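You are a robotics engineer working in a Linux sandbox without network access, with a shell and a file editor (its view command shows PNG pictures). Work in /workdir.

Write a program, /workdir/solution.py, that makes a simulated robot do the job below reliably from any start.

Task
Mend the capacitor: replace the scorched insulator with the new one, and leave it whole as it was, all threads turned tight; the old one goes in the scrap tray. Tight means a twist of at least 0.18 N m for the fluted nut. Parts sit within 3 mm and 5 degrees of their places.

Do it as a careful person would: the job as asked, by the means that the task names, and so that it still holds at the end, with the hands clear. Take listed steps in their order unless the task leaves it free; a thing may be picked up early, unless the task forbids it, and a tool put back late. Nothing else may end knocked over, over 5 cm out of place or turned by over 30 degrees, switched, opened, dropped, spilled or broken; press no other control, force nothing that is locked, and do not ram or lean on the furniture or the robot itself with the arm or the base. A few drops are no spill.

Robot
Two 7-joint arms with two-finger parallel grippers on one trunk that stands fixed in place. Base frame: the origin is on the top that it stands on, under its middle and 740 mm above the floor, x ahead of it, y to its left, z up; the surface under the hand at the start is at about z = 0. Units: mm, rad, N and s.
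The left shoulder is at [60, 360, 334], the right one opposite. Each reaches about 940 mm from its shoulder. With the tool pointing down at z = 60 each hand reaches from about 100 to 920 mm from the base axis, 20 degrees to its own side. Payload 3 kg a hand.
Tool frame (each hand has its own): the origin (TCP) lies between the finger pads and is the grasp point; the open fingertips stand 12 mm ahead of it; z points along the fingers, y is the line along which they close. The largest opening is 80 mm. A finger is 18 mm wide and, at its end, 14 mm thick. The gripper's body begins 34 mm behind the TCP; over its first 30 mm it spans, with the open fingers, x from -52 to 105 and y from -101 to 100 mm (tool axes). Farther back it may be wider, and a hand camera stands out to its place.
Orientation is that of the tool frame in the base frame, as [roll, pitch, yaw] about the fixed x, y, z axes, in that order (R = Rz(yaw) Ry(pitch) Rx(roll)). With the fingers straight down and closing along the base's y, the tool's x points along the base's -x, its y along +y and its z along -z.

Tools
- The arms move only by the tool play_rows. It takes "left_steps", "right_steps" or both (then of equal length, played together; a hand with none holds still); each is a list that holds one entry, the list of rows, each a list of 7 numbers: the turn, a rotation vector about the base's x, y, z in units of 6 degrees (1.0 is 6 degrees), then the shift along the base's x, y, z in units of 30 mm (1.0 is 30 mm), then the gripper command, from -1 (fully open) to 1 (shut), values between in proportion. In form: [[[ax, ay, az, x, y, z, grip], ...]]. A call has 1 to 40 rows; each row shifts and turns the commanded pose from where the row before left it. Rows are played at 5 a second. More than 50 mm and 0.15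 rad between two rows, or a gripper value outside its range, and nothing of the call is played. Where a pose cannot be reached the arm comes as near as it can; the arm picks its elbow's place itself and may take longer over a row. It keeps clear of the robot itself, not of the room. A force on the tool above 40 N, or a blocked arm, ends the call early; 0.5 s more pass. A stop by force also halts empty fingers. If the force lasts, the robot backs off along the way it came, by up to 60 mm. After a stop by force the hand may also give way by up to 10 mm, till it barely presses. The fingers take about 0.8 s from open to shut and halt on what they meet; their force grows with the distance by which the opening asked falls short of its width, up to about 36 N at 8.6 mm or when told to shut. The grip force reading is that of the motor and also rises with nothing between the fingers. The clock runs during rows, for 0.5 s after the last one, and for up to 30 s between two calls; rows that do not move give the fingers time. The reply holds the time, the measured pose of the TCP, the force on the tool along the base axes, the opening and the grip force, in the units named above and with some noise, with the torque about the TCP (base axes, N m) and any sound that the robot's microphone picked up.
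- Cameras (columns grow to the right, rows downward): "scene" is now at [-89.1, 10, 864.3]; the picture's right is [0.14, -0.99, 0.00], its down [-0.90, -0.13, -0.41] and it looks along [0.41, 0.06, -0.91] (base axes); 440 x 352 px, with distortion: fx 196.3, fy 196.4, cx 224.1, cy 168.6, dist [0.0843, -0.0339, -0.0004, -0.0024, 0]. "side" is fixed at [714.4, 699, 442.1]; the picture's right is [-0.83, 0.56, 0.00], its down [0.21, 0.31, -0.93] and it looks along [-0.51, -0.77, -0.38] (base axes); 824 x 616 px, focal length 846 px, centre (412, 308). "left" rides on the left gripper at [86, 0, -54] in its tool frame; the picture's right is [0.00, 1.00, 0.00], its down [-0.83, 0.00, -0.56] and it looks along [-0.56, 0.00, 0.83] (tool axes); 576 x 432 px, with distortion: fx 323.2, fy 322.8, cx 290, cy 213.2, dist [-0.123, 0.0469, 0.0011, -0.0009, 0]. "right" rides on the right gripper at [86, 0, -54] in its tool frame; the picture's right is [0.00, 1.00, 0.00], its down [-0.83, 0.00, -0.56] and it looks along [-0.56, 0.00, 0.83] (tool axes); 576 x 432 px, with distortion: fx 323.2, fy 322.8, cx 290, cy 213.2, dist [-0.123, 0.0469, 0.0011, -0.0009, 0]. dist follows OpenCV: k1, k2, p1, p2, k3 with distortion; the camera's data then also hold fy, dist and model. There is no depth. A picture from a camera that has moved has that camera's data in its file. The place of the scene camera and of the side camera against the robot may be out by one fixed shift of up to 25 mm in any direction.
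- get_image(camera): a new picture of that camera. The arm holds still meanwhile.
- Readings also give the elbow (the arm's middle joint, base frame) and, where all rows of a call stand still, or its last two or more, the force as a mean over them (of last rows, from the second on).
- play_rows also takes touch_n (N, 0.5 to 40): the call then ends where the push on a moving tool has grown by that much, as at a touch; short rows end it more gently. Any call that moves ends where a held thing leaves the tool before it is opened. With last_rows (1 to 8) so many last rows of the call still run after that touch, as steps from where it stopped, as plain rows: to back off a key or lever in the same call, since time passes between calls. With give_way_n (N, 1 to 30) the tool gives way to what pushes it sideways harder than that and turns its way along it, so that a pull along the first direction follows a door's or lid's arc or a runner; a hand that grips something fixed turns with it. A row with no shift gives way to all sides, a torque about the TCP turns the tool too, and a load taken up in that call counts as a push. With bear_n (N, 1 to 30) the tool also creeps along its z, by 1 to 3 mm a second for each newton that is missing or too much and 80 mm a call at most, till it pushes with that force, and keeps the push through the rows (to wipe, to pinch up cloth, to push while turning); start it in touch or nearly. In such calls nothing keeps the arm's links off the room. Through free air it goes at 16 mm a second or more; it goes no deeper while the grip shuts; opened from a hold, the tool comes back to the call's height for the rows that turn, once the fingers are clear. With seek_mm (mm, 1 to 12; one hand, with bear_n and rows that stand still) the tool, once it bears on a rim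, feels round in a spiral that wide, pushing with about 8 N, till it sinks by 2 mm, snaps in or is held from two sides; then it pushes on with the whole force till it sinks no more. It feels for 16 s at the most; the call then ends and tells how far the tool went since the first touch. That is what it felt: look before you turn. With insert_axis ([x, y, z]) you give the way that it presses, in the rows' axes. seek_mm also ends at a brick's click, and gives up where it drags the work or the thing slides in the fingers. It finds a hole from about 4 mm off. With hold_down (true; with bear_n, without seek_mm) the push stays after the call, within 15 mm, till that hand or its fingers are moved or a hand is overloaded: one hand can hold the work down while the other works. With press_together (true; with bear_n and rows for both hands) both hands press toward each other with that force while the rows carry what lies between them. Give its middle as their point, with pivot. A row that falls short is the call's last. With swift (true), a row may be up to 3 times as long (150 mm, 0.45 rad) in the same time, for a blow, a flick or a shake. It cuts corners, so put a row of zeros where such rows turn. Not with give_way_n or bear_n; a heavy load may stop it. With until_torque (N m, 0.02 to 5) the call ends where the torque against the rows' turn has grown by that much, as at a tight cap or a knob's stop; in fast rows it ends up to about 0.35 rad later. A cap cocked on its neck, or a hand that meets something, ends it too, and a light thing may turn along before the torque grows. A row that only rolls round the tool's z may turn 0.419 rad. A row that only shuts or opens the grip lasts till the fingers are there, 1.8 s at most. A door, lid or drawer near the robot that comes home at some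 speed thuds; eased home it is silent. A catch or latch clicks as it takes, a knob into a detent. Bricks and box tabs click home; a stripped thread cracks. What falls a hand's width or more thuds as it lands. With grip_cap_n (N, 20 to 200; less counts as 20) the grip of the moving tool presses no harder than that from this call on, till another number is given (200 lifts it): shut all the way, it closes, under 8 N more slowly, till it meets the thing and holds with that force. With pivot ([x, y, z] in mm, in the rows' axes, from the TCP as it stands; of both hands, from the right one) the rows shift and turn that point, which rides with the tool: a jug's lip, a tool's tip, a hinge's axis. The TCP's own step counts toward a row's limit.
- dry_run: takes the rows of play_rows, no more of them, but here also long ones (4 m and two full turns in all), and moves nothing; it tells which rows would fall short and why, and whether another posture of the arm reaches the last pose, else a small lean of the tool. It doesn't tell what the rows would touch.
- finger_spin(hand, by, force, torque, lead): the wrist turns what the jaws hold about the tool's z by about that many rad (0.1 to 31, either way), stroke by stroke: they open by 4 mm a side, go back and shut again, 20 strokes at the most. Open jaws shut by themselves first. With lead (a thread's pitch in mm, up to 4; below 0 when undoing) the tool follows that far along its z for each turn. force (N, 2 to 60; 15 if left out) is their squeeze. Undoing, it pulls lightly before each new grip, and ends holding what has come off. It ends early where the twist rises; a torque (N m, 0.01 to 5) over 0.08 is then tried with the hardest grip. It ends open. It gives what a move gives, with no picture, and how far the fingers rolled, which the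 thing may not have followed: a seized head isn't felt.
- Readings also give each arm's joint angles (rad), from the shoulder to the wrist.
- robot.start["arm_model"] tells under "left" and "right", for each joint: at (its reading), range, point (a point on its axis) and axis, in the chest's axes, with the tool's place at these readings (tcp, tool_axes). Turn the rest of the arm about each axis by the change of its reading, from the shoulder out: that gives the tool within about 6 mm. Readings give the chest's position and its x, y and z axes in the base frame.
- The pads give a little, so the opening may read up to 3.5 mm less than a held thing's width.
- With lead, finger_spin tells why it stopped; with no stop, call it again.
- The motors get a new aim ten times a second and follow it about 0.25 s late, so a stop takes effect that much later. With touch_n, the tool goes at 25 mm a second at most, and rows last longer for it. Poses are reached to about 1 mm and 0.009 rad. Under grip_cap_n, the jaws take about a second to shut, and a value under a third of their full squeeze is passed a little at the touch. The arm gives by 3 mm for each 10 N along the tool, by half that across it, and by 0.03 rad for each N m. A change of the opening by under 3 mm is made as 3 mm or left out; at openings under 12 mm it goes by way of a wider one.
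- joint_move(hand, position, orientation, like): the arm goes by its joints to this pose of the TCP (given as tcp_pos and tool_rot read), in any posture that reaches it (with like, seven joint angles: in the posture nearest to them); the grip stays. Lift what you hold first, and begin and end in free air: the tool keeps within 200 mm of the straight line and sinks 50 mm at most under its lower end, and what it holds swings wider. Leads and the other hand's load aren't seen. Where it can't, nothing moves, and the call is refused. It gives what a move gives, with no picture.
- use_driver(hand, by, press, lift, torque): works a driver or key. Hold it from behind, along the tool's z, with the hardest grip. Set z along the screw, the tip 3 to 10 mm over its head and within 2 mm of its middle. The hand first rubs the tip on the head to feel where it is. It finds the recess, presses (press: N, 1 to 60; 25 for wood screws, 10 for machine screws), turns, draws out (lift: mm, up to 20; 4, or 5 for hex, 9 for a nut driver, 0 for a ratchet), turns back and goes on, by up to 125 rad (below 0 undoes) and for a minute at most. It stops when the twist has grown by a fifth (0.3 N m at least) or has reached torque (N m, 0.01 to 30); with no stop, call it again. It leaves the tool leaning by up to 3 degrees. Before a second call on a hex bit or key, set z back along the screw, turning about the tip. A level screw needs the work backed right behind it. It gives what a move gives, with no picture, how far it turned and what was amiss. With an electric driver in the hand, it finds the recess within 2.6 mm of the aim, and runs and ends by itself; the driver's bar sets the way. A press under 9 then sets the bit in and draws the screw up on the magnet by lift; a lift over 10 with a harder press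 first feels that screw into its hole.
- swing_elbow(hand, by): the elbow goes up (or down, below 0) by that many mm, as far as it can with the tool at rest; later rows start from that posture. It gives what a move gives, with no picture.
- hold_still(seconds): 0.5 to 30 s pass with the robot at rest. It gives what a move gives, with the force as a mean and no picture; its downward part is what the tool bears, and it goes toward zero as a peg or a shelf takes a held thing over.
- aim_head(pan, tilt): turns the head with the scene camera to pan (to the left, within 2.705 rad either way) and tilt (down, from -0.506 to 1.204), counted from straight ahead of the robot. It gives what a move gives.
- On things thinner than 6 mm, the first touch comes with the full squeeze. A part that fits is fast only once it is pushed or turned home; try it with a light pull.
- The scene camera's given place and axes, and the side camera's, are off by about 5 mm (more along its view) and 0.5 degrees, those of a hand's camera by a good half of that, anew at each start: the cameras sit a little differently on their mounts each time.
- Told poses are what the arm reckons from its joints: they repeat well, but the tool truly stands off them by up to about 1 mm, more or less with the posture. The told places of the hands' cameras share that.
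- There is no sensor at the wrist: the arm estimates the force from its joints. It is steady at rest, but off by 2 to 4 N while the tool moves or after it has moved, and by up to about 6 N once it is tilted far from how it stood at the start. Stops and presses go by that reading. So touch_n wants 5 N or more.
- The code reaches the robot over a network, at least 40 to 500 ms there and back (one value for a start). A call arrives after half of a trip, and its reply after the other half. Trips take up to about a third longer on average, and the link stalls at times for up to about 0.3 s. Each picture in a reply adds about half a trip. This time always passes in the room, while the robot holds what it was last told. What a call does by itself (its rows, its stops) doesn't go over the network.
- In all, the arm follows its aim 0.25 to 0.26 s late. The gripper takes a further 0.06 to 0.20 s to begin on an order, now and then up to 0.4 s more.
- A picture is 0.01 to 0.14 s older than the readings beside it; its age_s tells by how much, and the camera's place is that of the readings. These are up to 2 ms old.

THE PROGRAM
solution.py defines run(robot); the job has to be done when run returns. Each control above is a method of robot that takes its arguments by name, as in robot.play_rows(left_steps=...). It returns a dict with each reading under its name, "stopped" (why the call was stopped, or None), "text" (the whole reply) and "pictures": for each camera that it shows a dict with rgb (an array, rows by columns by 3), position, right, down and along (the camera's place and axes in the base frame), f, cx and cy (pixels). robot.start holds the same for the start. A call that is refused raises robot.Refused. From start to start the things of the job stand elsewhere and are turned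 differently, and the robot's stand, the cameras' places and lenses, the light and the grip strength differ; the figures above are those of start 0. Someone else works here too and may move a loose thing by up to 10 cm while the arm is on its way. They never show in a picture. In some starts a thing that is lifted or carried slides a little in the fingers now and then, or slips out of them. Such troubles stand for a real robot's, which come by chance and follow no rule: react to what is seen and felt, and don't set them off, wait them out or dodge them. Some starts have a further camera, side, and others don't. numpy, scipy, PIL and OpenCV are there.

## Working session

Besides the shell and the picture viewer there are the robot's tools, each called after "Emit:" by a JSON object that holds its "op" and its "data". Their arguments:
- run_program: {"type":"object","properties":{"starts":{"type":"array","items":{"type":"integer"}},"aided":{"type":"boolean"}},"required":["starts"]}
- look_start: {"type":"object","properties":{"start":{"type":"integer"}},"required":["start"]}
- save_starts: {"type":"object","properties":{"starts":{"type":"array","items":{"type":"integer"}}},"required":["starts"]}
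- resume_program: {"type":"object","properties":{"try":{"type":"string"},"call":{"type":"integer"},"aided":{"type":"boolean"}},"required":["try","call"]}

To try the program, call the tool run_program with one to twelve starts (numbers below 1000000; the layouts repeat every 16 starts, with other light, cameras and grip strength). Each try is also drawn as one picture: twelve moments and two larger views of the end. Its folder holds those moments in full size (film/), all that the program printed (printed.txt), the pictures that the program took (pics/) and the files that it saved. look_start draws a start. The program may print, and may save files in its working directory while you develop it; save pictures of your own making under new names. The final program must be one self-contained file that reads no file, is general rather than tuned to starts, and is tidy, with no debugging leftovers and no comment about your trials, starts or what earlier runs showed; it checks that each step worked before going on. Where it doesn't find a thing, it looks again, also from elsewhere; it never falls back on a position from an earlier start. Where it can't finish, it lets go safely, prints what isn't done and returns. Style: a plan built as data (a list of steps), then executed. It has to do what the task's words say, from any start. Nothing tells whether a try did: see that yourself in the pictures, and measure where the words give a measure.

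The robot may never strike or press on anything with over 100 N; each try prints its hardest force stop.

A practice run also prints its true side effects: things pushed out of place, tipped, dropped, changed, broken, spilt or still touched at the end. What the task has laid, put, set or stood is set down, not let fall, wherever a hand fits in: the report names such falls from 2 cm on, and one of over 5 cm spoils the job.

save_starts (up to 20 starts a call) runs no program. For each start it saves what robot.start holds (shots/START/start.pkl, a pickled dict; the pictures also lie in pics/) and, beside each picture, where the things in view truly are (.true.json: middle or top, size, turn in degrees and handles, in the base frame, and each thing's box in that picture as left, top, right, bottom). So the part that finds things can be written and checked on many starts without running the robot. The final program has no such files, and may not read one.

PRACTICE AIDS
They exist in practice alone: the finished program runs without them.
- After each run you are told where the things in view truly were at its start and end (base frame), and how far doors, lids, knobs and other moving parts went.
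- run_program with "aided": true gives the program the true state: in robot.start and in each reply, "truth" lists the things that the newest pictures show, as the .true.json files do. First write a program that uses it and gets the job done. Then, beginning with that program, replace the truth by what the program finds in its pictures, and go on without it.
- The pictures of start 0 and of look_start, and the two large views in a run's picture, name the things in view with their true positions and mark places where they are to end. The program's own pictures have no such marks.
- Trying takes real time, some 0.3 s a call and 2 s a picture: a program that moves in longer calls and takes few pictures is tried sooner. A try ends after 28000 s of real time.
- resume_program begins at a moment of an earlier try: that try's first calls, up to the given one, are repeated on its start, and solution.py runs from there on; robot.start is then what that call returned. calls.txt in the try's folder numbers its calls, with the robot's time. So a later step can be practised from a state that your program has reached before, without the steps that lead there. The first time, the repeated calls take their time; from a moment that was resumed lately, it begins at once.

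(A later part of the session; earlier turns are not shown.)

View /workdir/pics/o.png

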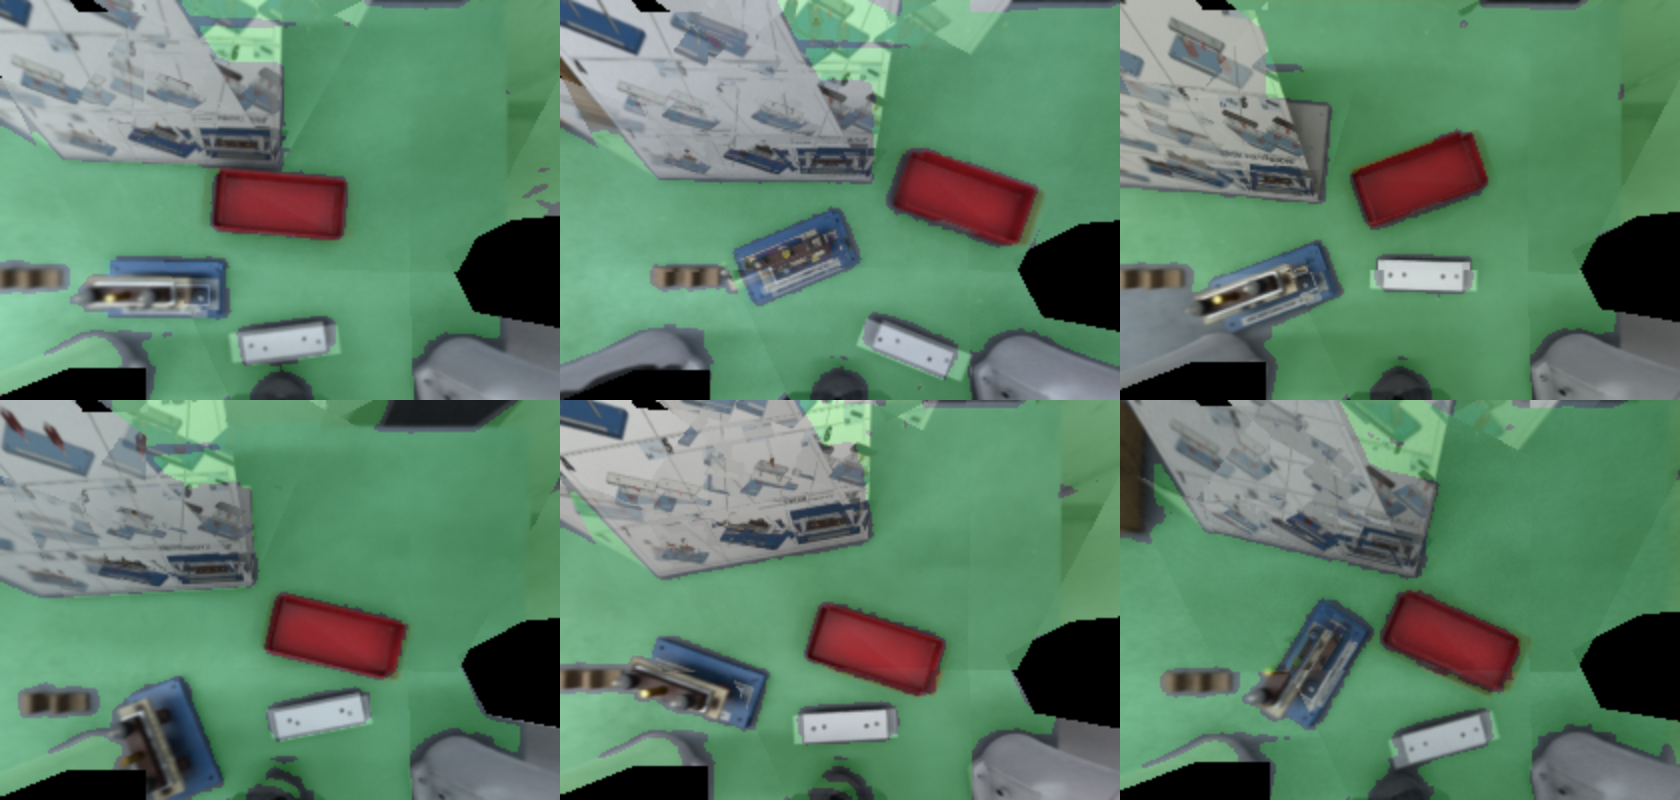

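```bash
cd /workdir; ls -la . src dev; cat src/a_vision.py
```

```text
.:
total 40
drwxr-xr-x  8 agent agent 4096 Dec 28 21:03 .
drwxr-xr-x 22 root  root  4096 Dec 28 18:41 ..
drwxr-xr-x  2 agent agent 4096 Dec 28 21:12 dev
drwxr-xr-x  2 agent agent 4096 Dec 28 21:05 pics
drwxr-xr-x 22 agent agent 4096 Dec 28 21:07 runs
drwxr-xr-x 18 agent agent 4096 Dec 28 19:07 shots
-rw-r--r--  1 agent agent 4499 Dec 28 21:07 solution.py
drwxr-xr-x  2 agent agent 4096 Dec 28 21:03 src
drwxr-xr-x  3 agent agent 4096 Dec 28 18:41 start0

dev:
total 72
drwxr-xr-x 2 agent agent 4096 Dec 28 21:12 .
drwxr-xr-x 8 agent agent 4096 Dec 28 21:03 ..
-rw-r--r-- 1 agent agent 2333 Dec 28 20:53 exp10.py
-rw-r--r-- 1 agent agent 2124 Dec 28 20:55 exp11.py
-rw-r--r-- 1 agent agent 2138 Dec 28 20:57 exp12.py
-rw-r--r-- 1 agent agent 2432 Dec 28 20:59 exp13.py
-rw-r--r-- 1 agent agent 1930 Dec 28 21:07 exp14.py
-rw-r--r-- 1 agent agent 1565 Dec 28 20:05 kin.py
-rw-r--r-- 1 agent agent 1556 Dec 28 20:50 layouts.py
-rw-r--r-- 1 agent agent 1948 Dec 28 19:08 lib0.py
-rw-r--r-- 1 agent agent 2569 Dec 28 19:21 lib1.py
-rw-r--r-- 1 agent agent  691 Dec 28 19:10 mont.py
-rw-r--r-- 1 agent agent 1096 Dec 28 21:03 t1.py
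-rw-r--r-- 1 agent agent  823 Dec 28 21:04 t2.py
-rw-r--r-- 1 agent agent 2522 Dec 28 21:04 t3.py
-rw-r--r-- 1 agent agent 1279 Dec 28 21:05 t4.py
-rw-r--r-- 1 agent agent 1541 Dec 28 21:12 t5.py
-rw-r--r-- 1 agent agent 1252 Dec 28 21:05 vt.py

src:
total 28
drwxr-xr-x 2 agent agent  4096 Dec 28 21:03 .
drwxr-xr-x 8 agent agent  4096 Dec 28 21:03 ..
-rw-r--r-- 1 agent agent 19563 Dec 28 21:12 a_vision.py
import math
import re
from dataclasses import dataclass

import cv2
import numpy as np
from scipy.spatial.transform import Rotation

# ---------------------------------------------------------------- frames
# Lengths are mm, angles rad. A frame is a 4 x 4 matrix. The "hand frame" is the
# tool frame turned so that z points up and the hand camera looks along +x.

FLIP = np.diag([-1.0, 1.0, -1.0])


def frame(x=0.0, y=0.0, z=0.0, yaw=0.0, pitch=0.0, roll=0.0):
    m = np.eye(4)
    m[:3, :3] = Rotation.from_euler("xyz", [roll, pitch, yaw]).as_matrix()
    m[:3, 3] = x, y, z
    return m


def apply(m, points):
    return np.asarray(points, float) @ m[:3, :3].T + m[:3, 3]


def inverse(m):
    return np.linalg.inv(m)


def yaw_of(m):
    return math.atan2(m[1, 0], m[0, 0])


def heading(angle):
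    return np.array([math.cos(angle), math.sin(angle)])


def wrap(angle, period=2 * math.pi):
    return (angle + period / 2) % period - period / 2


def hand_frame(reading, side):
    m = frame(*reading[side + "_tcp_pos"], *reading[side + "_tool_rot"][::-1])
    m[:3, :3] = m[:3, :3] @ FLIP
    return m


def camera_frame(picture):
    m = np.eye(4)
    m[:3] = np.column_stack([picture[key] for key in ("right", "down", "along", "position")])
    m[:3, :3] = Rotation.from_matrix(m[:3, :3]).as_matrix()
    return m


# ---------------------------------------------------------------- solids

def line(a, b, step=3.0):
    """Points along a straight edge, with its direction at each."""
    a, b = np.array(a, float), np.array(b, float)
    length = np.linalg.norm(b - a)
    n = int(np.clip(length / step, 2, 60))
    return np.hstack([a + np.outer((np.arange(n) + 0.5) / n, b - a), np.tile((b - a) / length, (n, 1))])


def arc(x, y, z, radius, middle=0.0, half=math.pi):
    """Points along a level arc, with its direction at each."""
    n = max(3, int(half * max(radius, 8) / 1.2))
    a = middle + half * (2 * (np.arange(n) + 0.5) / n - 1)
    c, s = np.cos(a), np.sin(a)
    return np.column_stack([x + radius * c, y + radius * s, np.full(n, z), -s, c, np.zeros(n)])


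def crossing(start, step, low, high):
    """The stretch of t over which start + t * step lies between low and high."""
    step = np.where(np.abs(step) < 1e-9, 1e-9, step)
    a, b = (low - start) / step, (high - start) / step
    return np.minimum(a, b), np.maximum(a, b)


@dataclass(frozen=True)
class Box:
    length: float
    width: float
    bottom: float
    top: float
    x: float = 0.0
    y: float = 0.0
    bevel: float = 0.0

    def edges(self, eye):
        corners = np.array([[1, -1], [1, 1], [-1, 1], [-1, -1]]) * [self.length / 2, self.width / 2] + [self.x, self.y]
        found = []
        for k, (a, b) in enumerate(zip(corners, np.roll(corners, -1, 0))):
            out = heading(k * math.pi / 2)
            slant = (eye[:2] - a) @ out / max(eye[2] - self.top, 1.0)
            levels = [(self.bevel, self.top) if slant < -1 else (0.0, self.top - self.bevel)]
            if slant * (self.top - self.bottom) > 0.012 * np.linalg.norm(eye - [*(a + b) / 2, self.top]):
                levels.append((0.0, self.bottom + self.bevel))
            found += [line([*a - inset * out, z], [*b - inset * out, z]) for inset, z in levels]
        return np.vstack(found)

    def hides(self, points, eye):
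        half = np.array([self.length, self.width]) / 2 + 1.0
        low, high = [*([self.x, self.y] - half), self.bottom], [*([self.x, self.y] + half), self.top]
        near, far = crossing(points, eye - points, np.array(low), np.array(high))
        return np.maximum(near.max(1), 1e-3) < np.minimum(far.min(1), 1.0)


@dataclass(frozen=True)
class Peg:
    radius: float
    bottom: float
    top: float
    x: float = 0.0
    y: float = 0.0
    bevel: float = 0.0

    def edges(self, eye):
        away = np.array([self.x, self.y]) - eye[:2]
        middle, top = math.atan2(away[1], away[0]), self.top - self.bevel
        if np.linalg.norm(away) * (top - self.bottom) < 0.01 * eye[2] ** 2 or np.linalg.norm(away) < 1.5 * self.radius:
            return arc(self.x, self.y, top, self.radius)
        half = math.acos(self.radius / np.linalg.norm(away))
        found = [arc(self.x, self.y, top, self.radius, middle, math.pi - half),
                 arc(self.x, self.y, self.bottom, self.radius, middle + math.pi, half)]
        for side in (-half, half):
            foot = np.array([self.x, self.y]) - self.radius * heading(middle + side)
            found.append(line([*foot, self.bottom], [*foot, top], 1.2))
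        return np.vstack(found)

    def hides(self, points, eye):
        step = eye - points
        near, far = crossing(points[:, 2], step[:, 2], self.bottom, self.top)
        near, far = np.maximum(near, 1e-3), np.minimum(far, 1.0)
        offset = points[:, :2] - [self.x, self.y]
        t = np.clip(-(offset * step[:, :2]).sum(1) / ((step[:, :2] ** 2).sum(1) + 1e-9), near, far)
        return (near < far) & (np.linalg.norm(offset + t[:, None] * step[:, :2], axis=1) < self.radius + 1.0)


@dataclass(frozen=True)
class Ring:
    """The rim of a hole, or a round mark."""
    radius: float
    top: float
    x: float = 0.0
    y: float = 0.0

    def edges(self, eye):
        return arc(self.x, self.y, self.top, self.radius)

    def hides(self, points, eye):
        return np.zeros(len(points), bool)


@dataclass(frozen=True)
class Wire:
    """A closed outline through the given corners."""
    corners: tuple

    def edges(self, eye):
        return np.vstack([line(a, b) for a, b in zip(self.corners, self.corners[1:] + self.corners[:1])])

    def hides(self, points, eye):
        return np.zeros(len(points), bool)


def fingers(opening):
    """The two fingers in the hand frame."""
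    pads = [Box(20, 17, -13, 14, 0, side * (opening / 2 + 8)) for side in (-1, 1)]
    return pads + [Box(24, 45, 10, 50, 0, side * (opening / 2 + 27)) for side in (-1, 1)]


# ---------------------------------------------------------------- pictures

class View:
    """One picture of a hand camera, with the pose of the hand and what stands in its way."""

    def __init__(self, picture, told_mount, mount, screens):
        self.hand = camera_frame(picture) @ inverse(told_mount)
        self.mount = mount
        self.screens = screens
        self.focal = np.array([picture["f"], picture.get("fy", picture["f"])])
        self.centre = np.array([picture["cx"], picture["cy"]])
        self.dist = np.resize(np.append(picture.get("dist", []), np.zeros(5)), 5)
        self.image = cv2.GaussianBlur(picture["rgb"].astype(np.float32), (0, 0), 0.7)
        self.log = np.log(cv2.GaussianBlur(self.image, (0, 0), 1.0) + 10)
        self.size = np.array(self.image.shape[1::-1])

    def from_base(self):
        return inverse(self.hand @ self.mount)

    def project(self, points):
        """Pixels of points that are given in the camera's frame, and which of them are in the picture."""
        x, y = (points[..., k] / np.maximum(points[..., 2], 1.0) for k in (0, 1))
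        k1, k2, p1, p2, k3 = self.dist
        r2 = np.minimum(x * x + y * y, 2.5)
        gain = 1 + r2 * (k1 + r2 * (k2 + r2 * k3))
        pixels = np.stack([x * gain + 2 * p1 * x * y + p2 * (r2 + 2 * x * x),
                           y * gain + 2 * p2 * x * y + p1 * (r2 + 2 * y * y)], -1) * self.focal + self.centre
        return pixels, (points[..., 2] > 1) & (r2 < 2.5) & ((pixels > 3) & (pixels < self.size - 4)).all(-1)

    def screened(self, points):
        """Which points (camera frame) the fingers or the held part hide."""
        hidden = np.zeros(len(points), bool)
        for pose, solids in self.screens:
            m = inverse(pose) @ self.mount
            local = apply(m, points)
            for solid in solids:
                hidden |= solid.hides(local, m[:3, 3])
        return hidden

    def outline(self, solids, to_camera, covers=()):
        """The visible edge points of the solids: places, pixels and normals in the picture."""
        eye = inverse(to_camera)[:3, 3]
        found = []
        for solid in solids:
            edges = solid.edges(eye)
            for other in (*solids, *covers):
                if other is not solid:
                    edges = edges[~other.hides(edges[:, :3], eye)]
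            found.append(edges)
        edges = np.vstack(found)
        points = apply(to_camera, edges[:, :3])
        pixels, inside = self.project(points)
        along = self.project(apply(to_camera, edges[:, :3] + 0.5 * edges[:, 3:]))[0] - pixels
        along /= np.linalg.norm(along, axis=1, keepdims=True) + 1e-9
        keep = inside & ~self.screened(points)
        return edges[keep, :3], pixels[keep], (along[:, ::-1] * [1, -1])[keep]

    def steepness(self, pixels, normals, offsets):
        """How fast the colour changes across each edge point, at the given offsets along its normal."""
        if not len(pixels):
            return np.zeros((0, len(offsets)))
        change = 0
        for sideways in (-1.5, 0, 1.5):
            at = (pixels + sideways * normals[:, ::-1] * [1, -1])[:, None] + offsets[:, None] * normals[:, None]
            ahead, behind = (cv2.remap(self.image, (at + d * normals[:, None]).astype(np.float32), None,
                                       cv2.INTER_CUBIC, borderMode=cv2.BORDER_REPLICATE) for d in (0.5, -0.5))
            change = change + (ahead - behind) / 3
        return np.linalg.norm(change, axis=2)

    def nearest_edges(self, pixels, normals, span):
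        """For each point the offset of the likeliest edge within span pixels, and a weight for it."""
        offsets = np.arange(-span - 0.5, span + 0.75, 0.5)
        steep = self.steepness(pixels, normals, offsets)
        left, mid, right = steep[:, :-2], steep[:, 1:-1], steep[:, 2:]
        clear = np.clip((mid - 1.5) / 6, 0, 1) * ((mid >= left) & (mid > right))
        best = (clear * np.minimum(mid, 25) ** 0.7 * np.exp(-(offsets[1:-1] / span) ** 2)).argmax(1)
        left, mid, right, clear = (a[np.arange(len(best)), best] for a in (left, mid, right, clear))
        return offsets[1 + best] + 0.25 * (right - left) / np.maximum(2 * mid - left - right, 1e-6) * (clear > 0), clear


def fit(views, solids, to_camera, start, spread, spans=(6, 3, 2, 2), covers=()):
    """Fit the edges of the solids to the pictures.

    to_camera(x, view) is their frame for the parameters x, which begin at start and are known to about spread.
    Returns the parameters and the share of the visible edges that the pictures bear out.
    """
    start, spread = np.array(start, float), np.array(spread, float)
    x = start.copy()
    for span in spans:
        matches, weights = [], []
        for view in views:
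            points, pixels, normals = view.outline(solids, to_camera(x, view), covers)
            offsets, clear = view.nearest_edges(pixels, normals, span)
            matches.append((view, points, pixels + offsets[:, None] * normals, normals))
            weights.append(clear)
        weights = np.concatenate(weights)
        if len(weights) < 12:
            return x, 0.0

        def misses(values):
            return np.concatenate([((view.project(apply(to_camera(values, view), points))[0] - seen) * normals).sum(1)
                                   for view, points, seen, normals in matches])

        miss = misses(x)
        slopes = np.column_stack([(misses(x + 0.01 * step) - miss) * 100 for step in np.diag(spread)])
        change = np.zeros(len(x))
        for scale in (span / 2, span / 3, span / 4, span / 4):
            weighted = slopes.T * weights / (1 + ((miss + slopes @ change) / scale) ** 2)
            change = -np.linalg.solve(weighted @ slopes + np.eye(len(x)), weighted @ miss + (x - start) / spread)
        x = x + change * spread
    return x, float(np.mean((np.abs(misses(x)) < 1.0) & (weights > 0.2)))


def level_map(view, values, xs, ys, z):
    """A picture's values laid onto the level z; NaN where that place isn't seen."""
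    grid = np.stack([*np.meshgrid(xs, ys, indexing="ij"), np.full((len(xs), len(ys)), z)], -1)
    points = apply(view.from_base(), grid.reshape(-1, 3))
    pixels, seen = view.project(points)
    seen[seen] = ~view.screened(points[seen])
    laid = cv2.remap(values, pixels.reshape(len(xs), len(ys), 2).astype(np.float32), None, cv2.INTER_LINEAR)
    laid[~seen.reshape(len(xs), len(ys))] = np.nan
    return laid


def search(views, kind, centre, reach, yaws, grain, count):
    """The count best places (x, y, z, yaw) around centre for an outline that stands out in the kind's tint."""
    cell = grain / 2
    steps = int(reach / grain)
    border = int((np.hypot(*kind.border[:, :2].T).max() + grain) / cell) + 2
    ticks = cell * np.arange(-2 * steps - border, 2 * steps + border + 1)
    xs, ys = centre[0] + ticks, centre[1] + ticks
    places = np.stack(np.meshgrid(xs[border:-border:2], ys[border:-border:2], indexing="ij"), -1)
    maps = {z: np.array([level_map(view, view.log @ np.float32(kind.tint), xs, ys, centre[2] + z) for view in views])
            for z in np.unique(kind.border[:, 4:])}
    to_eyes = np.float32([inverse(view.from_base())[:2, 3] - places for view in views])

    def at(z, offset):
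        i, j = border + np.round(offset / cell).astype(int)
        return maps[z][:, i:i + 4 * steps + 1:2, j:j + 4 * steps + 1:2]

    scores = []
    for yaw in yaws:
        turn = frame(yaw=yaw)[:2, :2]
        total = seen = 0
        for x, y, nx, ny, facing_z, averted_z in kind.border:
            point, out = turn @ [x, y], turn @ [nx, ny]
            contrast = at(averted_z, point - grain * out) - at(averted_z, point + grain * out)
            if facing_z != averted_z:
                contrast = np.where(to_eyes @ np.float32(out) > point @ out,
                                    at(facing_z, point - grain * out) - at(facing_z, point + grain * out), contrast)
            total = total + np.nansum(np.clip(contrast, -1, 1), 0)
            seen = seen + np.isfinite(contrast).sum(0)
        scores.append(total / (seen + 0.3 * len(kind.border)))
    scores = np.array(scores)
    best_yaw, scores = scores.argmax(0), scores.max(0)
    found = []
    while len(found) < count and scores.max() > 0.2:
        index = np.unravel_index(scores.argmax(), scores.shape)
        found.append(np.array([*places[index], centre[2], yaws[best_yaw[index]]]))
        scores[np.linalg.norm(places - places[index], axis=-1) < 4 * grain] = 0
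    return found


def bare_table(views, xs, ys, sure_places):
    """Where the pictures show bare table: smooth, of the table's hue, and joined to the sure places."""
    bare = np.zeros((len(xs), len(ys)), bool)
    sure = tuple(np.abs(ticks[:, None] - sure_places[:, k]).argmin(0) for k, ticks in enumerate((xs, ys)))
    for view in views:
        grey = view.log.mean(2)
        rough = np.hypot(cv2.Sobel(grey, cv2.CV_32F, 1, 0), cv2.Sobel(grey, cv2.CV_32F, 0, 1)) / 8
        layers = np.dstack([cv2.dilate(rough, np.ones((3, 3))), cv2.blur(view.log - grey[..., None], (5, 5))])
        laid = level_map(view, layers, xs, ys, 0.0)
        if np.isfinite(laid[sure][:, 0]).sum() < 10:
            continue
        hue = np.nanmedian(laid[sure], 0)[1:]
        smooth = (laid[..., 0] < 0.03) & (np.linalg.norm(laid[..., 1:] - hue, axis=2) < 0.08)
        smooth = cv2.morphologyEx(smooth.astype(np.uint8), cv2.MORPH_OPEN, np.ones((3, 3)))
        labels = cv2.connectedComponents(smooth, connectivity=4)[1]
        votes = np.bincount(labels[sure], minlength=labels.max() + 1)
        bare |= (labels > 0) & (votes[labels] >= 3)
    return bare


# ---------------------------------------------------------------- the things of the job
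# Each has its origin under its middle and x along its length.

@dataclass(frozen=True, eq=False)
class Kind:
    length: float
    width: float
    height: float
    solids: tuple
    border: np.ndarray      # outline points: x, y, outward normal, height if that side is seen, height if not
    tint: tuple             # weights of log red, green, blue under which it stands out by about 1
    grain: float = 6.0      # step of the search for it
    period: float = math.pi  # the turn after which it looks the same; 0 if round


def oblong_border(length, width, bottom, top):
    sides = [(length * t, s * width / 2, 0, s, bottom, top) for t in np.linspace(-0.44, 0.44, 8) for s in (-1, 1)]
    ends = [(s * length / 2, width * t, s, 0, bottom, top) for t in np.linspace(-0.3, 0.3, 5) for s in (-1, 1)]
    return np.array(sides + ends, float)


def round_border(radius, bottom, top):
    return np.array([(*radius * heading(a), *heading(a), bottom, top) for a in np.arange(16) * math.pi / 8])


def holes(radius, top):
    return tuple(Ring(radius, top, x) for x in STUDS)


STUDS = (-50.0, 50.0)
STUD_TOP = 92.0
PITCH = 1.25
REST_HEIGHT = 22.0
TRAY_FLOOR = 4.0
LEAFLET_FOOT, LEAFLET_SLOPE = -96.0, 1.73

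CHASSIS = Kind(220, 110, STUD_TOP,
               (Box(220, 110, 0, 14, bevel=2), Box(140, 40, 42, 48, bevel=0.5),
                *(Ring(3.3, 16.5, x, y) for x in (-95, 95) for y in (-40, 40)),
                *(Peg(4, 48, STUD_TOP, x, bevel=1.2) for x in STUDS)),
               oblong_border(220, 110, 2, 12), (-2.5, 0, 2.5))
NEW_INSULATOR = Kind(176, 54, 5, (Box(176, 54, 0, 5), *holes(5, 5)), oblong_border(176, 54, 5, 5), (1, 1, 1))
OLD_INSULATOR = Kind(176, 54, 5, NEW_INSULATOR.solids, NEW_INSULATOR.border, (1, 2.5, -2))
TERMINAL_PLATE = Kind(140, 40, 38, (Box(140, 40, 0, 6, bevel=0.5), Peg(7, 6, 38, bevel=1), *holes(5, 6)),
                      round_border(7, 8, 37), (1, 1, -2), grain=4, period=math.pi)
BRIDGE = Kind(132, 28, 10, (Box(132, 28, 0, 10, bevel=0.3), Ring(8, 10), *holes(5, 10)),
              oblong_border(132, 28, 0, 10), (2.5, -1, -2))
NUT = Kind(26, 26, 14, (Peg(12.5, 0, 14, bevel=0.8), Ring(4.2, 14)), round_border(12.5, 0, 14),
           (-0.7, -0.7, -0.7), grain=4, period=0)
TRAY = Kind(240, 110, 35, (Box(240, 110, 0, 35, bevel=1),), oblong_border(240, 110, 0, 35), (1.4, -0.7, -0.7))
LEAFLET = Kind(420, 193, 265, (Wire(((-210, -96, 4), (210, -96, 4), (210, 54, 264), (-210, 54, 264))),),
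               np.array([(x, LEAFLET_FOOT, 0, -1, 4, 4) for x in np.linspace(-190, 190, 12)]
                        + [(s * 210, LEAFLET_FOOT + z / LEAFLET_SLOPE, s, 0, z + 4, z + 4)
                           for z in (20, 50, 80, 120, 160, 200) for s in (-1, 1)], float),
               (1.6, 1, 0.4), grain=9, period=2 * math.pi)


def spot(views, kind, solids, last, reach, levels, covers=()):
    """Candidates (support, pose) for a thing within reach of its last pose, the best first."""
    is_round = np.ptp(np.hypot(*kind.border[:, :2].T)) < 1
    notch = 1.6 * kind.grain / kind.length
    turns = np.arange(-kind.period / 2, kind.period / 2, notch) if kind.period else np.zeros(1)
    starts = [last]
    for level in levels:
        for rough in search(views, kind, [*last[:2], level], reach, last[3] + (np.zeros(1) if is_round else turns),
                            kind.grain, 3):
            nearby = np.zeros(1) if is_round else notch * np.linspace(-1, 1, 7)
            for start in search(views, kind, rough[:3], 1.7 * kind.grain, rough[3] + nearby, kind.grain / 2.5, 1):
                starts += [start + [0, 0, 0, turn] for turn in (turns if is_round else [0])]
    spread = [kind.grain, kind.grain, 1.0, notch]
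    fits = [fit(views, solids, lambda x, view: view.from_base() @ frame(*x), start, spread, covers=covers)
            for start in starts]
    return sorted(((support, pose) for pose, support in fits), key=lambda found: -found[0])
```

```bash
cd /workdir; cat dev/vt.py; echo ------; cat dev/t5.py; echo ------; cat dev/lib1.py; echo -----; cat dev/kin.py; echo -----; cat dev/layouts.py
```

```text
import sys,pickle,glob; sys.path.insert(0,'/workdir/src')
from a_vision import *
def load(f,mount=None):
    d=pickle.load(open(f,'rb')); h=d.get('hand','right')
    told=inverse(hand_frame(d['last'],h))@camera_frame(d['pic'])
    v=View(d['pic'],told,told if mount is None else mount,[(np.eye(4),fingers(d['last'][h+'_width']))]); v.truth=d.get('truth') or d['last']['truth']; v.rgb=d['pic']['rgb']; v.told=told
    return v
def tr(v,name):
    t=[t for t in v.truth if t['name']==name][0]; return t['centre'],np.radians(t['yaw'])
def draw(v,solids,m,covers=(),sc=2,im=None,col=(0,255,0)):
    if im is None: im=cv2.resize(v.rgb[...,::-1],None,fx=sc,fy=sc,interpolation=cv2.INTER_CUBIC)
    _,px,n=v.outline(solids,m,covers); off,cl=v.nearest_edges(px,n,2)
    for p,o,c in zip(px,off,cl):
        q=((p+0.5)*sc-0.5); cv2.circle(im,(int(q[0]*8),int(q[1]*8)),8,col if abs(o)<1 and c>0.2 else (0,0,255),-1,cv2.LINE_AA,3)
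    return im
import json
def layout(s):
    T={}
    for f in sorted(glob.glob(f'/workdir/shots/{s%16}/pics/*.true.json')):
        for t in json.load(open(f))['things']: T.setdefault(t['name'],t)
    if 'scrap tray' not in T: T['scrap tray']=dict(T['scrap'],centre=T['scrap']['top'],name='scrap tray')
    return list(T.values())
------
from vt import *
import time,dataclasses
R='/workdir/runs/'
def raised(k,x,z): return [dataclasses.replace(s,x=s.x+x,bottom=s.bottom+z,top=s.top+z) for s in k.solids if not isinstance(s,Ring)]
full=[*CHASSIS.solids,*raised(OLD_INSULATOR,0,48),*raised(TERMINAL_PLATE,0,53),*raised(BRIDGE,0,59),*raised(NUT,50,69),*raised(NUT,-50,69)]
tiles=[]
for s in(10,8,6,15,11,2):
    vs=[load(glob.glob(R+f'010_start{s}/p00{k}*')[0]) for k in(1,2,3)]
    vs[0].truth=layout(s); P={}
    for name,kind,solids,z in[('capacitor chassis',CHASSIS,full,0),('scrap tray',TRAY,TRAY.solids,0),('new insulator',NEW_INSULATOR,NEW_INSULATOR.solids,22),('leaflet',LEAFLET,LEAFLET.solids,0)]:
        t=time.time(); c,a=tr(vs[0],name)
        f=spot(vs,kind,solids,np.array([350,50,z,-1.57]),420,[z])
        P[name]=f[0][1]
        print(s,name,'%.1fs'%(time.time()-t),[(round(q,2),np.round(p[:3]-[c[0],c[1],z]).astype(int).tolist(),round(np.degrees(wrap(p[3]-a,kind.period)))) for q,p in f[:3]])
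    xs=np.arange(0,800,4.);ys=np.arange(-560,560,4.)
    sure=np.vstack([apply(frame(*P[n]),[[x,y,0] for x,y in k.border[:,:2]+30*k.border[:,2:4]])[:,:2] for n,k in(('scrap tray',TRAY),('capacitor chassis',CHASSIS),('new insulator',NEW_INSULATOR))])
    b=bare_table(vs,xs,ys,sure)
    im=np.nanmedian([level_map(v,v.image,xs,ys,0) for v in vs],0); im=np.nan_to_num(im); im[b,1]+=50
    tiles.append(cv2.resize(np.clip(im,0,255).astype(np.uint8)[::-1,::-1,::-1],None,fx=2,fy=2))
cv2.imwrite('/workdir/pics/o.png',np.vstack([np.hstack(tiles[:3]),np.hstack(tiles[3:])]))
------
import numpy as np, pickle, math
from scipy.spatial.transform import Rotation as Rot
def down(yaw, tilt=0.0):
    return Rot.from_euler('xyz',[np.pi,0,yaw+np.pi])*Rot.from_euler('y',tilt)
def extra(r):
    return [l for l in r['text'].split('\n') if not l.startswith(('left_','right_','chest','head','clock','right j','left j'))]
class Arm:
    n=0
    def __init__(s,robot,h):
        s.r=robot; s.h=h; s.last=robot.start; s.g=1-2*s.last[h+'_width']/80
        if s.last[h+'_finger_force']>10: s.g=1
        s.sync()
    def meas(s):
        return np.array(s.last[s.h+'_tcp_pos'],float), Rot.from_euler('xyz',s.last[s.h+'_tool_rot'])
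    def sync(s): s.p,s.R=s.meas()
    def show(s,tag):
        r=s.last;h=s.h; p,R=s.meas()
        print('%-8s t%.0f'%(tag,r['clock']),r[h+'_tcp_pos'],'e',np.round(p-s.p,1),np.round((R*s.R.inv()).as_rotvec()*1e3).astype(int),'F',r[h+'_ft_force'],'T',r[h+'_torque'],'w',r[h+'_width'],r[h+'_finger_force'],'q7',r[h+'_joint angles'][6],extra(r))
    def play(s,rows,**k):
        for i in range(0,len(rows),40):
            part=rows[i:i+40]
            rr=[[*map(float,np.degrees(w)/6),*map(float,np.array(d)/30),float(g)] for w,d,g in part]
            s.last=s.r.play_rows(**{s.h+'_steps':[rr]},**k)
            for w,d,g in part: s.p=s.p+d; s.R=Rot.from_rotvec(w)*s.R; s.g=g
            if s.last['stopped']: s.sync(); break
        return s.last
    def move(s,p,R=None,step=40,rstep=0.14,width=None,pad=0,**k):
        if R is None: R=s.R
        g=s.g if width is None else 1-2*width/80
        d=np.array(p,float)-s.p; w=(R*s.R.inv()).as_rotvec()
        n=max(1,int(np.ceil(max(np.linalg.norm(d)/step,np.linalg.norm(w)/rstep))))
        return s.play([(w/n,d/n,g)]*n+[(np.zeros(3),np.zeros(3),g)]*pad,**k)
    def roll(s,a,dz=0,rstep=0.41,pad=0,**k):
        n=max(1,int(np.ceil(abs(a)/rstep))); ax=-s.R.as_matrix()[:,2]
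        return s.play([(ax*a/n,np.array([0,0,dz/n]),s.g)]*n+[(np.zeros(3),np.zeros(3),s.g)]*pad,**k)
    def grip(s,w,n=1,**k):
        return s.play([(np.zeros(3),np.zeros(3),1-2*w/80)]*n,**k)
    def pic(s,tag='',c=None):
        c=c or s.h
        r=s.r.get_image(camera=c)
        p=r['pictures'][c]; Arm.n+=1
        pickle.dump(dict(pic=p,hand=s.h,last={k:v for k,v in s.last.items() if k!='pictures'},truth=r.get('truth')),open(f'p{Arm.n:03d}_{c}_{tag}.pkl','wb'))
        s.truth=r.get('truth')
        return p
    def tr(s,name): return [(t['centre'],t['yaw'],t['tilt']) for t in s.truth if t['name']==name]
def truth(robot,name):
    return [t for t in robot.start['truth'] if t['name']==name]
-----
import numpy as np, pickle
from scipy.spatial.transform import Rotation as Rot
def rotm(v): 
    import cv2
    return cv2.Rodrigues(np.asarray(v,float))[0]
def rotv(R): return Rot.from_matrix(R).as_rotvec()
def down(yaw,tilt=0.0):
    return rotm([0,0,yaw])@np.diag([-1.,1,-1])@rotm([0,tilt,0])
class Kin:
    def __init__(s,m,chest):
        s.q0=np.array(m['at']); s.lim=np.array(m['range']); s.pt=np.array(m['point'])+chest
        s.ax=np.array(m['axis']); s.ax/=np.linalg.norm(s.ax,axis=1)[:,None]
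        s.tcp=np.array(m['tcp'])+chest; s.R0=np.array(m['tool_axes']).T
    def fk(s,q):
        R=np.eye(3); t=np.zeros(3); P=[];A=[]
        for i in range(7):
            P.append(R@s.pt[i]+t); A.append(R@s.ax[i])
            E=rotm(s.ax[i]*(q[i]-s.q0[i])); t=t+R@(s.pt[i]-E@s.pt[i]); R=R@E
        p=R@s.tcp+t; P=np.array(P);A=np.array(A)
        return p,R@s.R0,np.vstack([np.cross(A,p-P).T/1000,A.T]),P
    def track(s,q,p1,R1,n=30,W=None):
        q=np.array(q,float); p0,R0,_,_=s.fk(q); w=rotv(R1@R0.T)
        for k in range(1,n+1):
            for it in range(2):
                p,R,J,_=s.fk(q)
                e=np.r_[(p0+(p1-p0)*k/n-p)/1000,rotv(rotm(w*k/n)@R0@R.T)]
                q=q+np.linalg.pinv(J)@e
        return q
    def ik(s,p1,R1,q,free):
        q=np.array(q,float)
        for it in range(60):
            p,R,J,_=s.fk(q); e=np.r_[(p1-p)/1000,rotv(R1@R.T)]
            if np.abs(e).max()<1e-4: return q
            J=J[:,free]; d=J.T@np.linalg.solve(J@J.T+1e-5*np.eye(6),e); q[free]+=d*min(1,0.4/np.abs(d).max())
        return None
-----
import pickle, json, glob, numpy as np, cv2
S=0.42
def px(x,y): return (int((760-y)*S*0.72),int((850-x)*S*0.72))
tiles=[]
for s in range(16):
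    st=pickle.load(open(f'shots/{s}/start.pkl','rb'))
    T={}
    for f in sorted(glob.glob(f'shots/{s}/pics/*.true.json')):
        j=json.load(open(f)); j=j if isinstance(j,list) else j.get('things',j)
        for t in j: T[(t['name'],tuple(t.get('centre',t.get('top',[0]))))]=t
    im=np.full((290,430,3),255,np.uint8)
    for t in T.values():
        c=t.get('centre',t.get('top')); sz=t['size']; a=np.radians(t.get('yaw',0))
        R=np.array([[np.cos(a),-np.sin(a)],[np.sin(a),np.cos(a)]])
        P=np.array([[1,1],[1,-1],[-1,-1],[-1,1]])*np.array(sz[:2])/2@R.T+c[:2]
        col={'scrap tray':(0,0,255),'leaflet':(0,150,0),'new insulator':(200,0,200),'capacitor chassis':(255,0,0)}.get(t['name'],(150,150,150))
        cv2.polylines(im,[np.array([px(*p) for p in P])],True,col,1)
    for h in('left','right'):
        p=st[h+'_tcp_pos']; cv2.drawMarker(im,px(*p[:2]),(0,0,0),cv2.MARKER_CROSS,8); cv2.putText(im,'%s%d'%(h[0],p[2]),px(*p[:2]),0,0.35,(0,0,0))
    for y in(360,-360): cv2.circle(im,px(60,y),int(80*S*.72),(0,0,0),1)
    cv2.circle(im,px(60,-360),int(300*S*.72),(200,200,200),1);cv2.circle(im,px(60,-360),int(780*S*.72),(200,200,200),1)
    cv2.circle(im,px(0,0),int(50*S*.72),(0,0,0),1)
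    cv2.putText(im,str(s),(5,15),0,0.5,(0,0,0)); cv2.rectangle(im,(0,0),(429,289),(0,0,0))
    tiles.append(im)

cv2.imwrite('pics/layouts.png',np.vstack([np.hstack(tiles[i*4:i*4+4]) for i in range(4)]))
```

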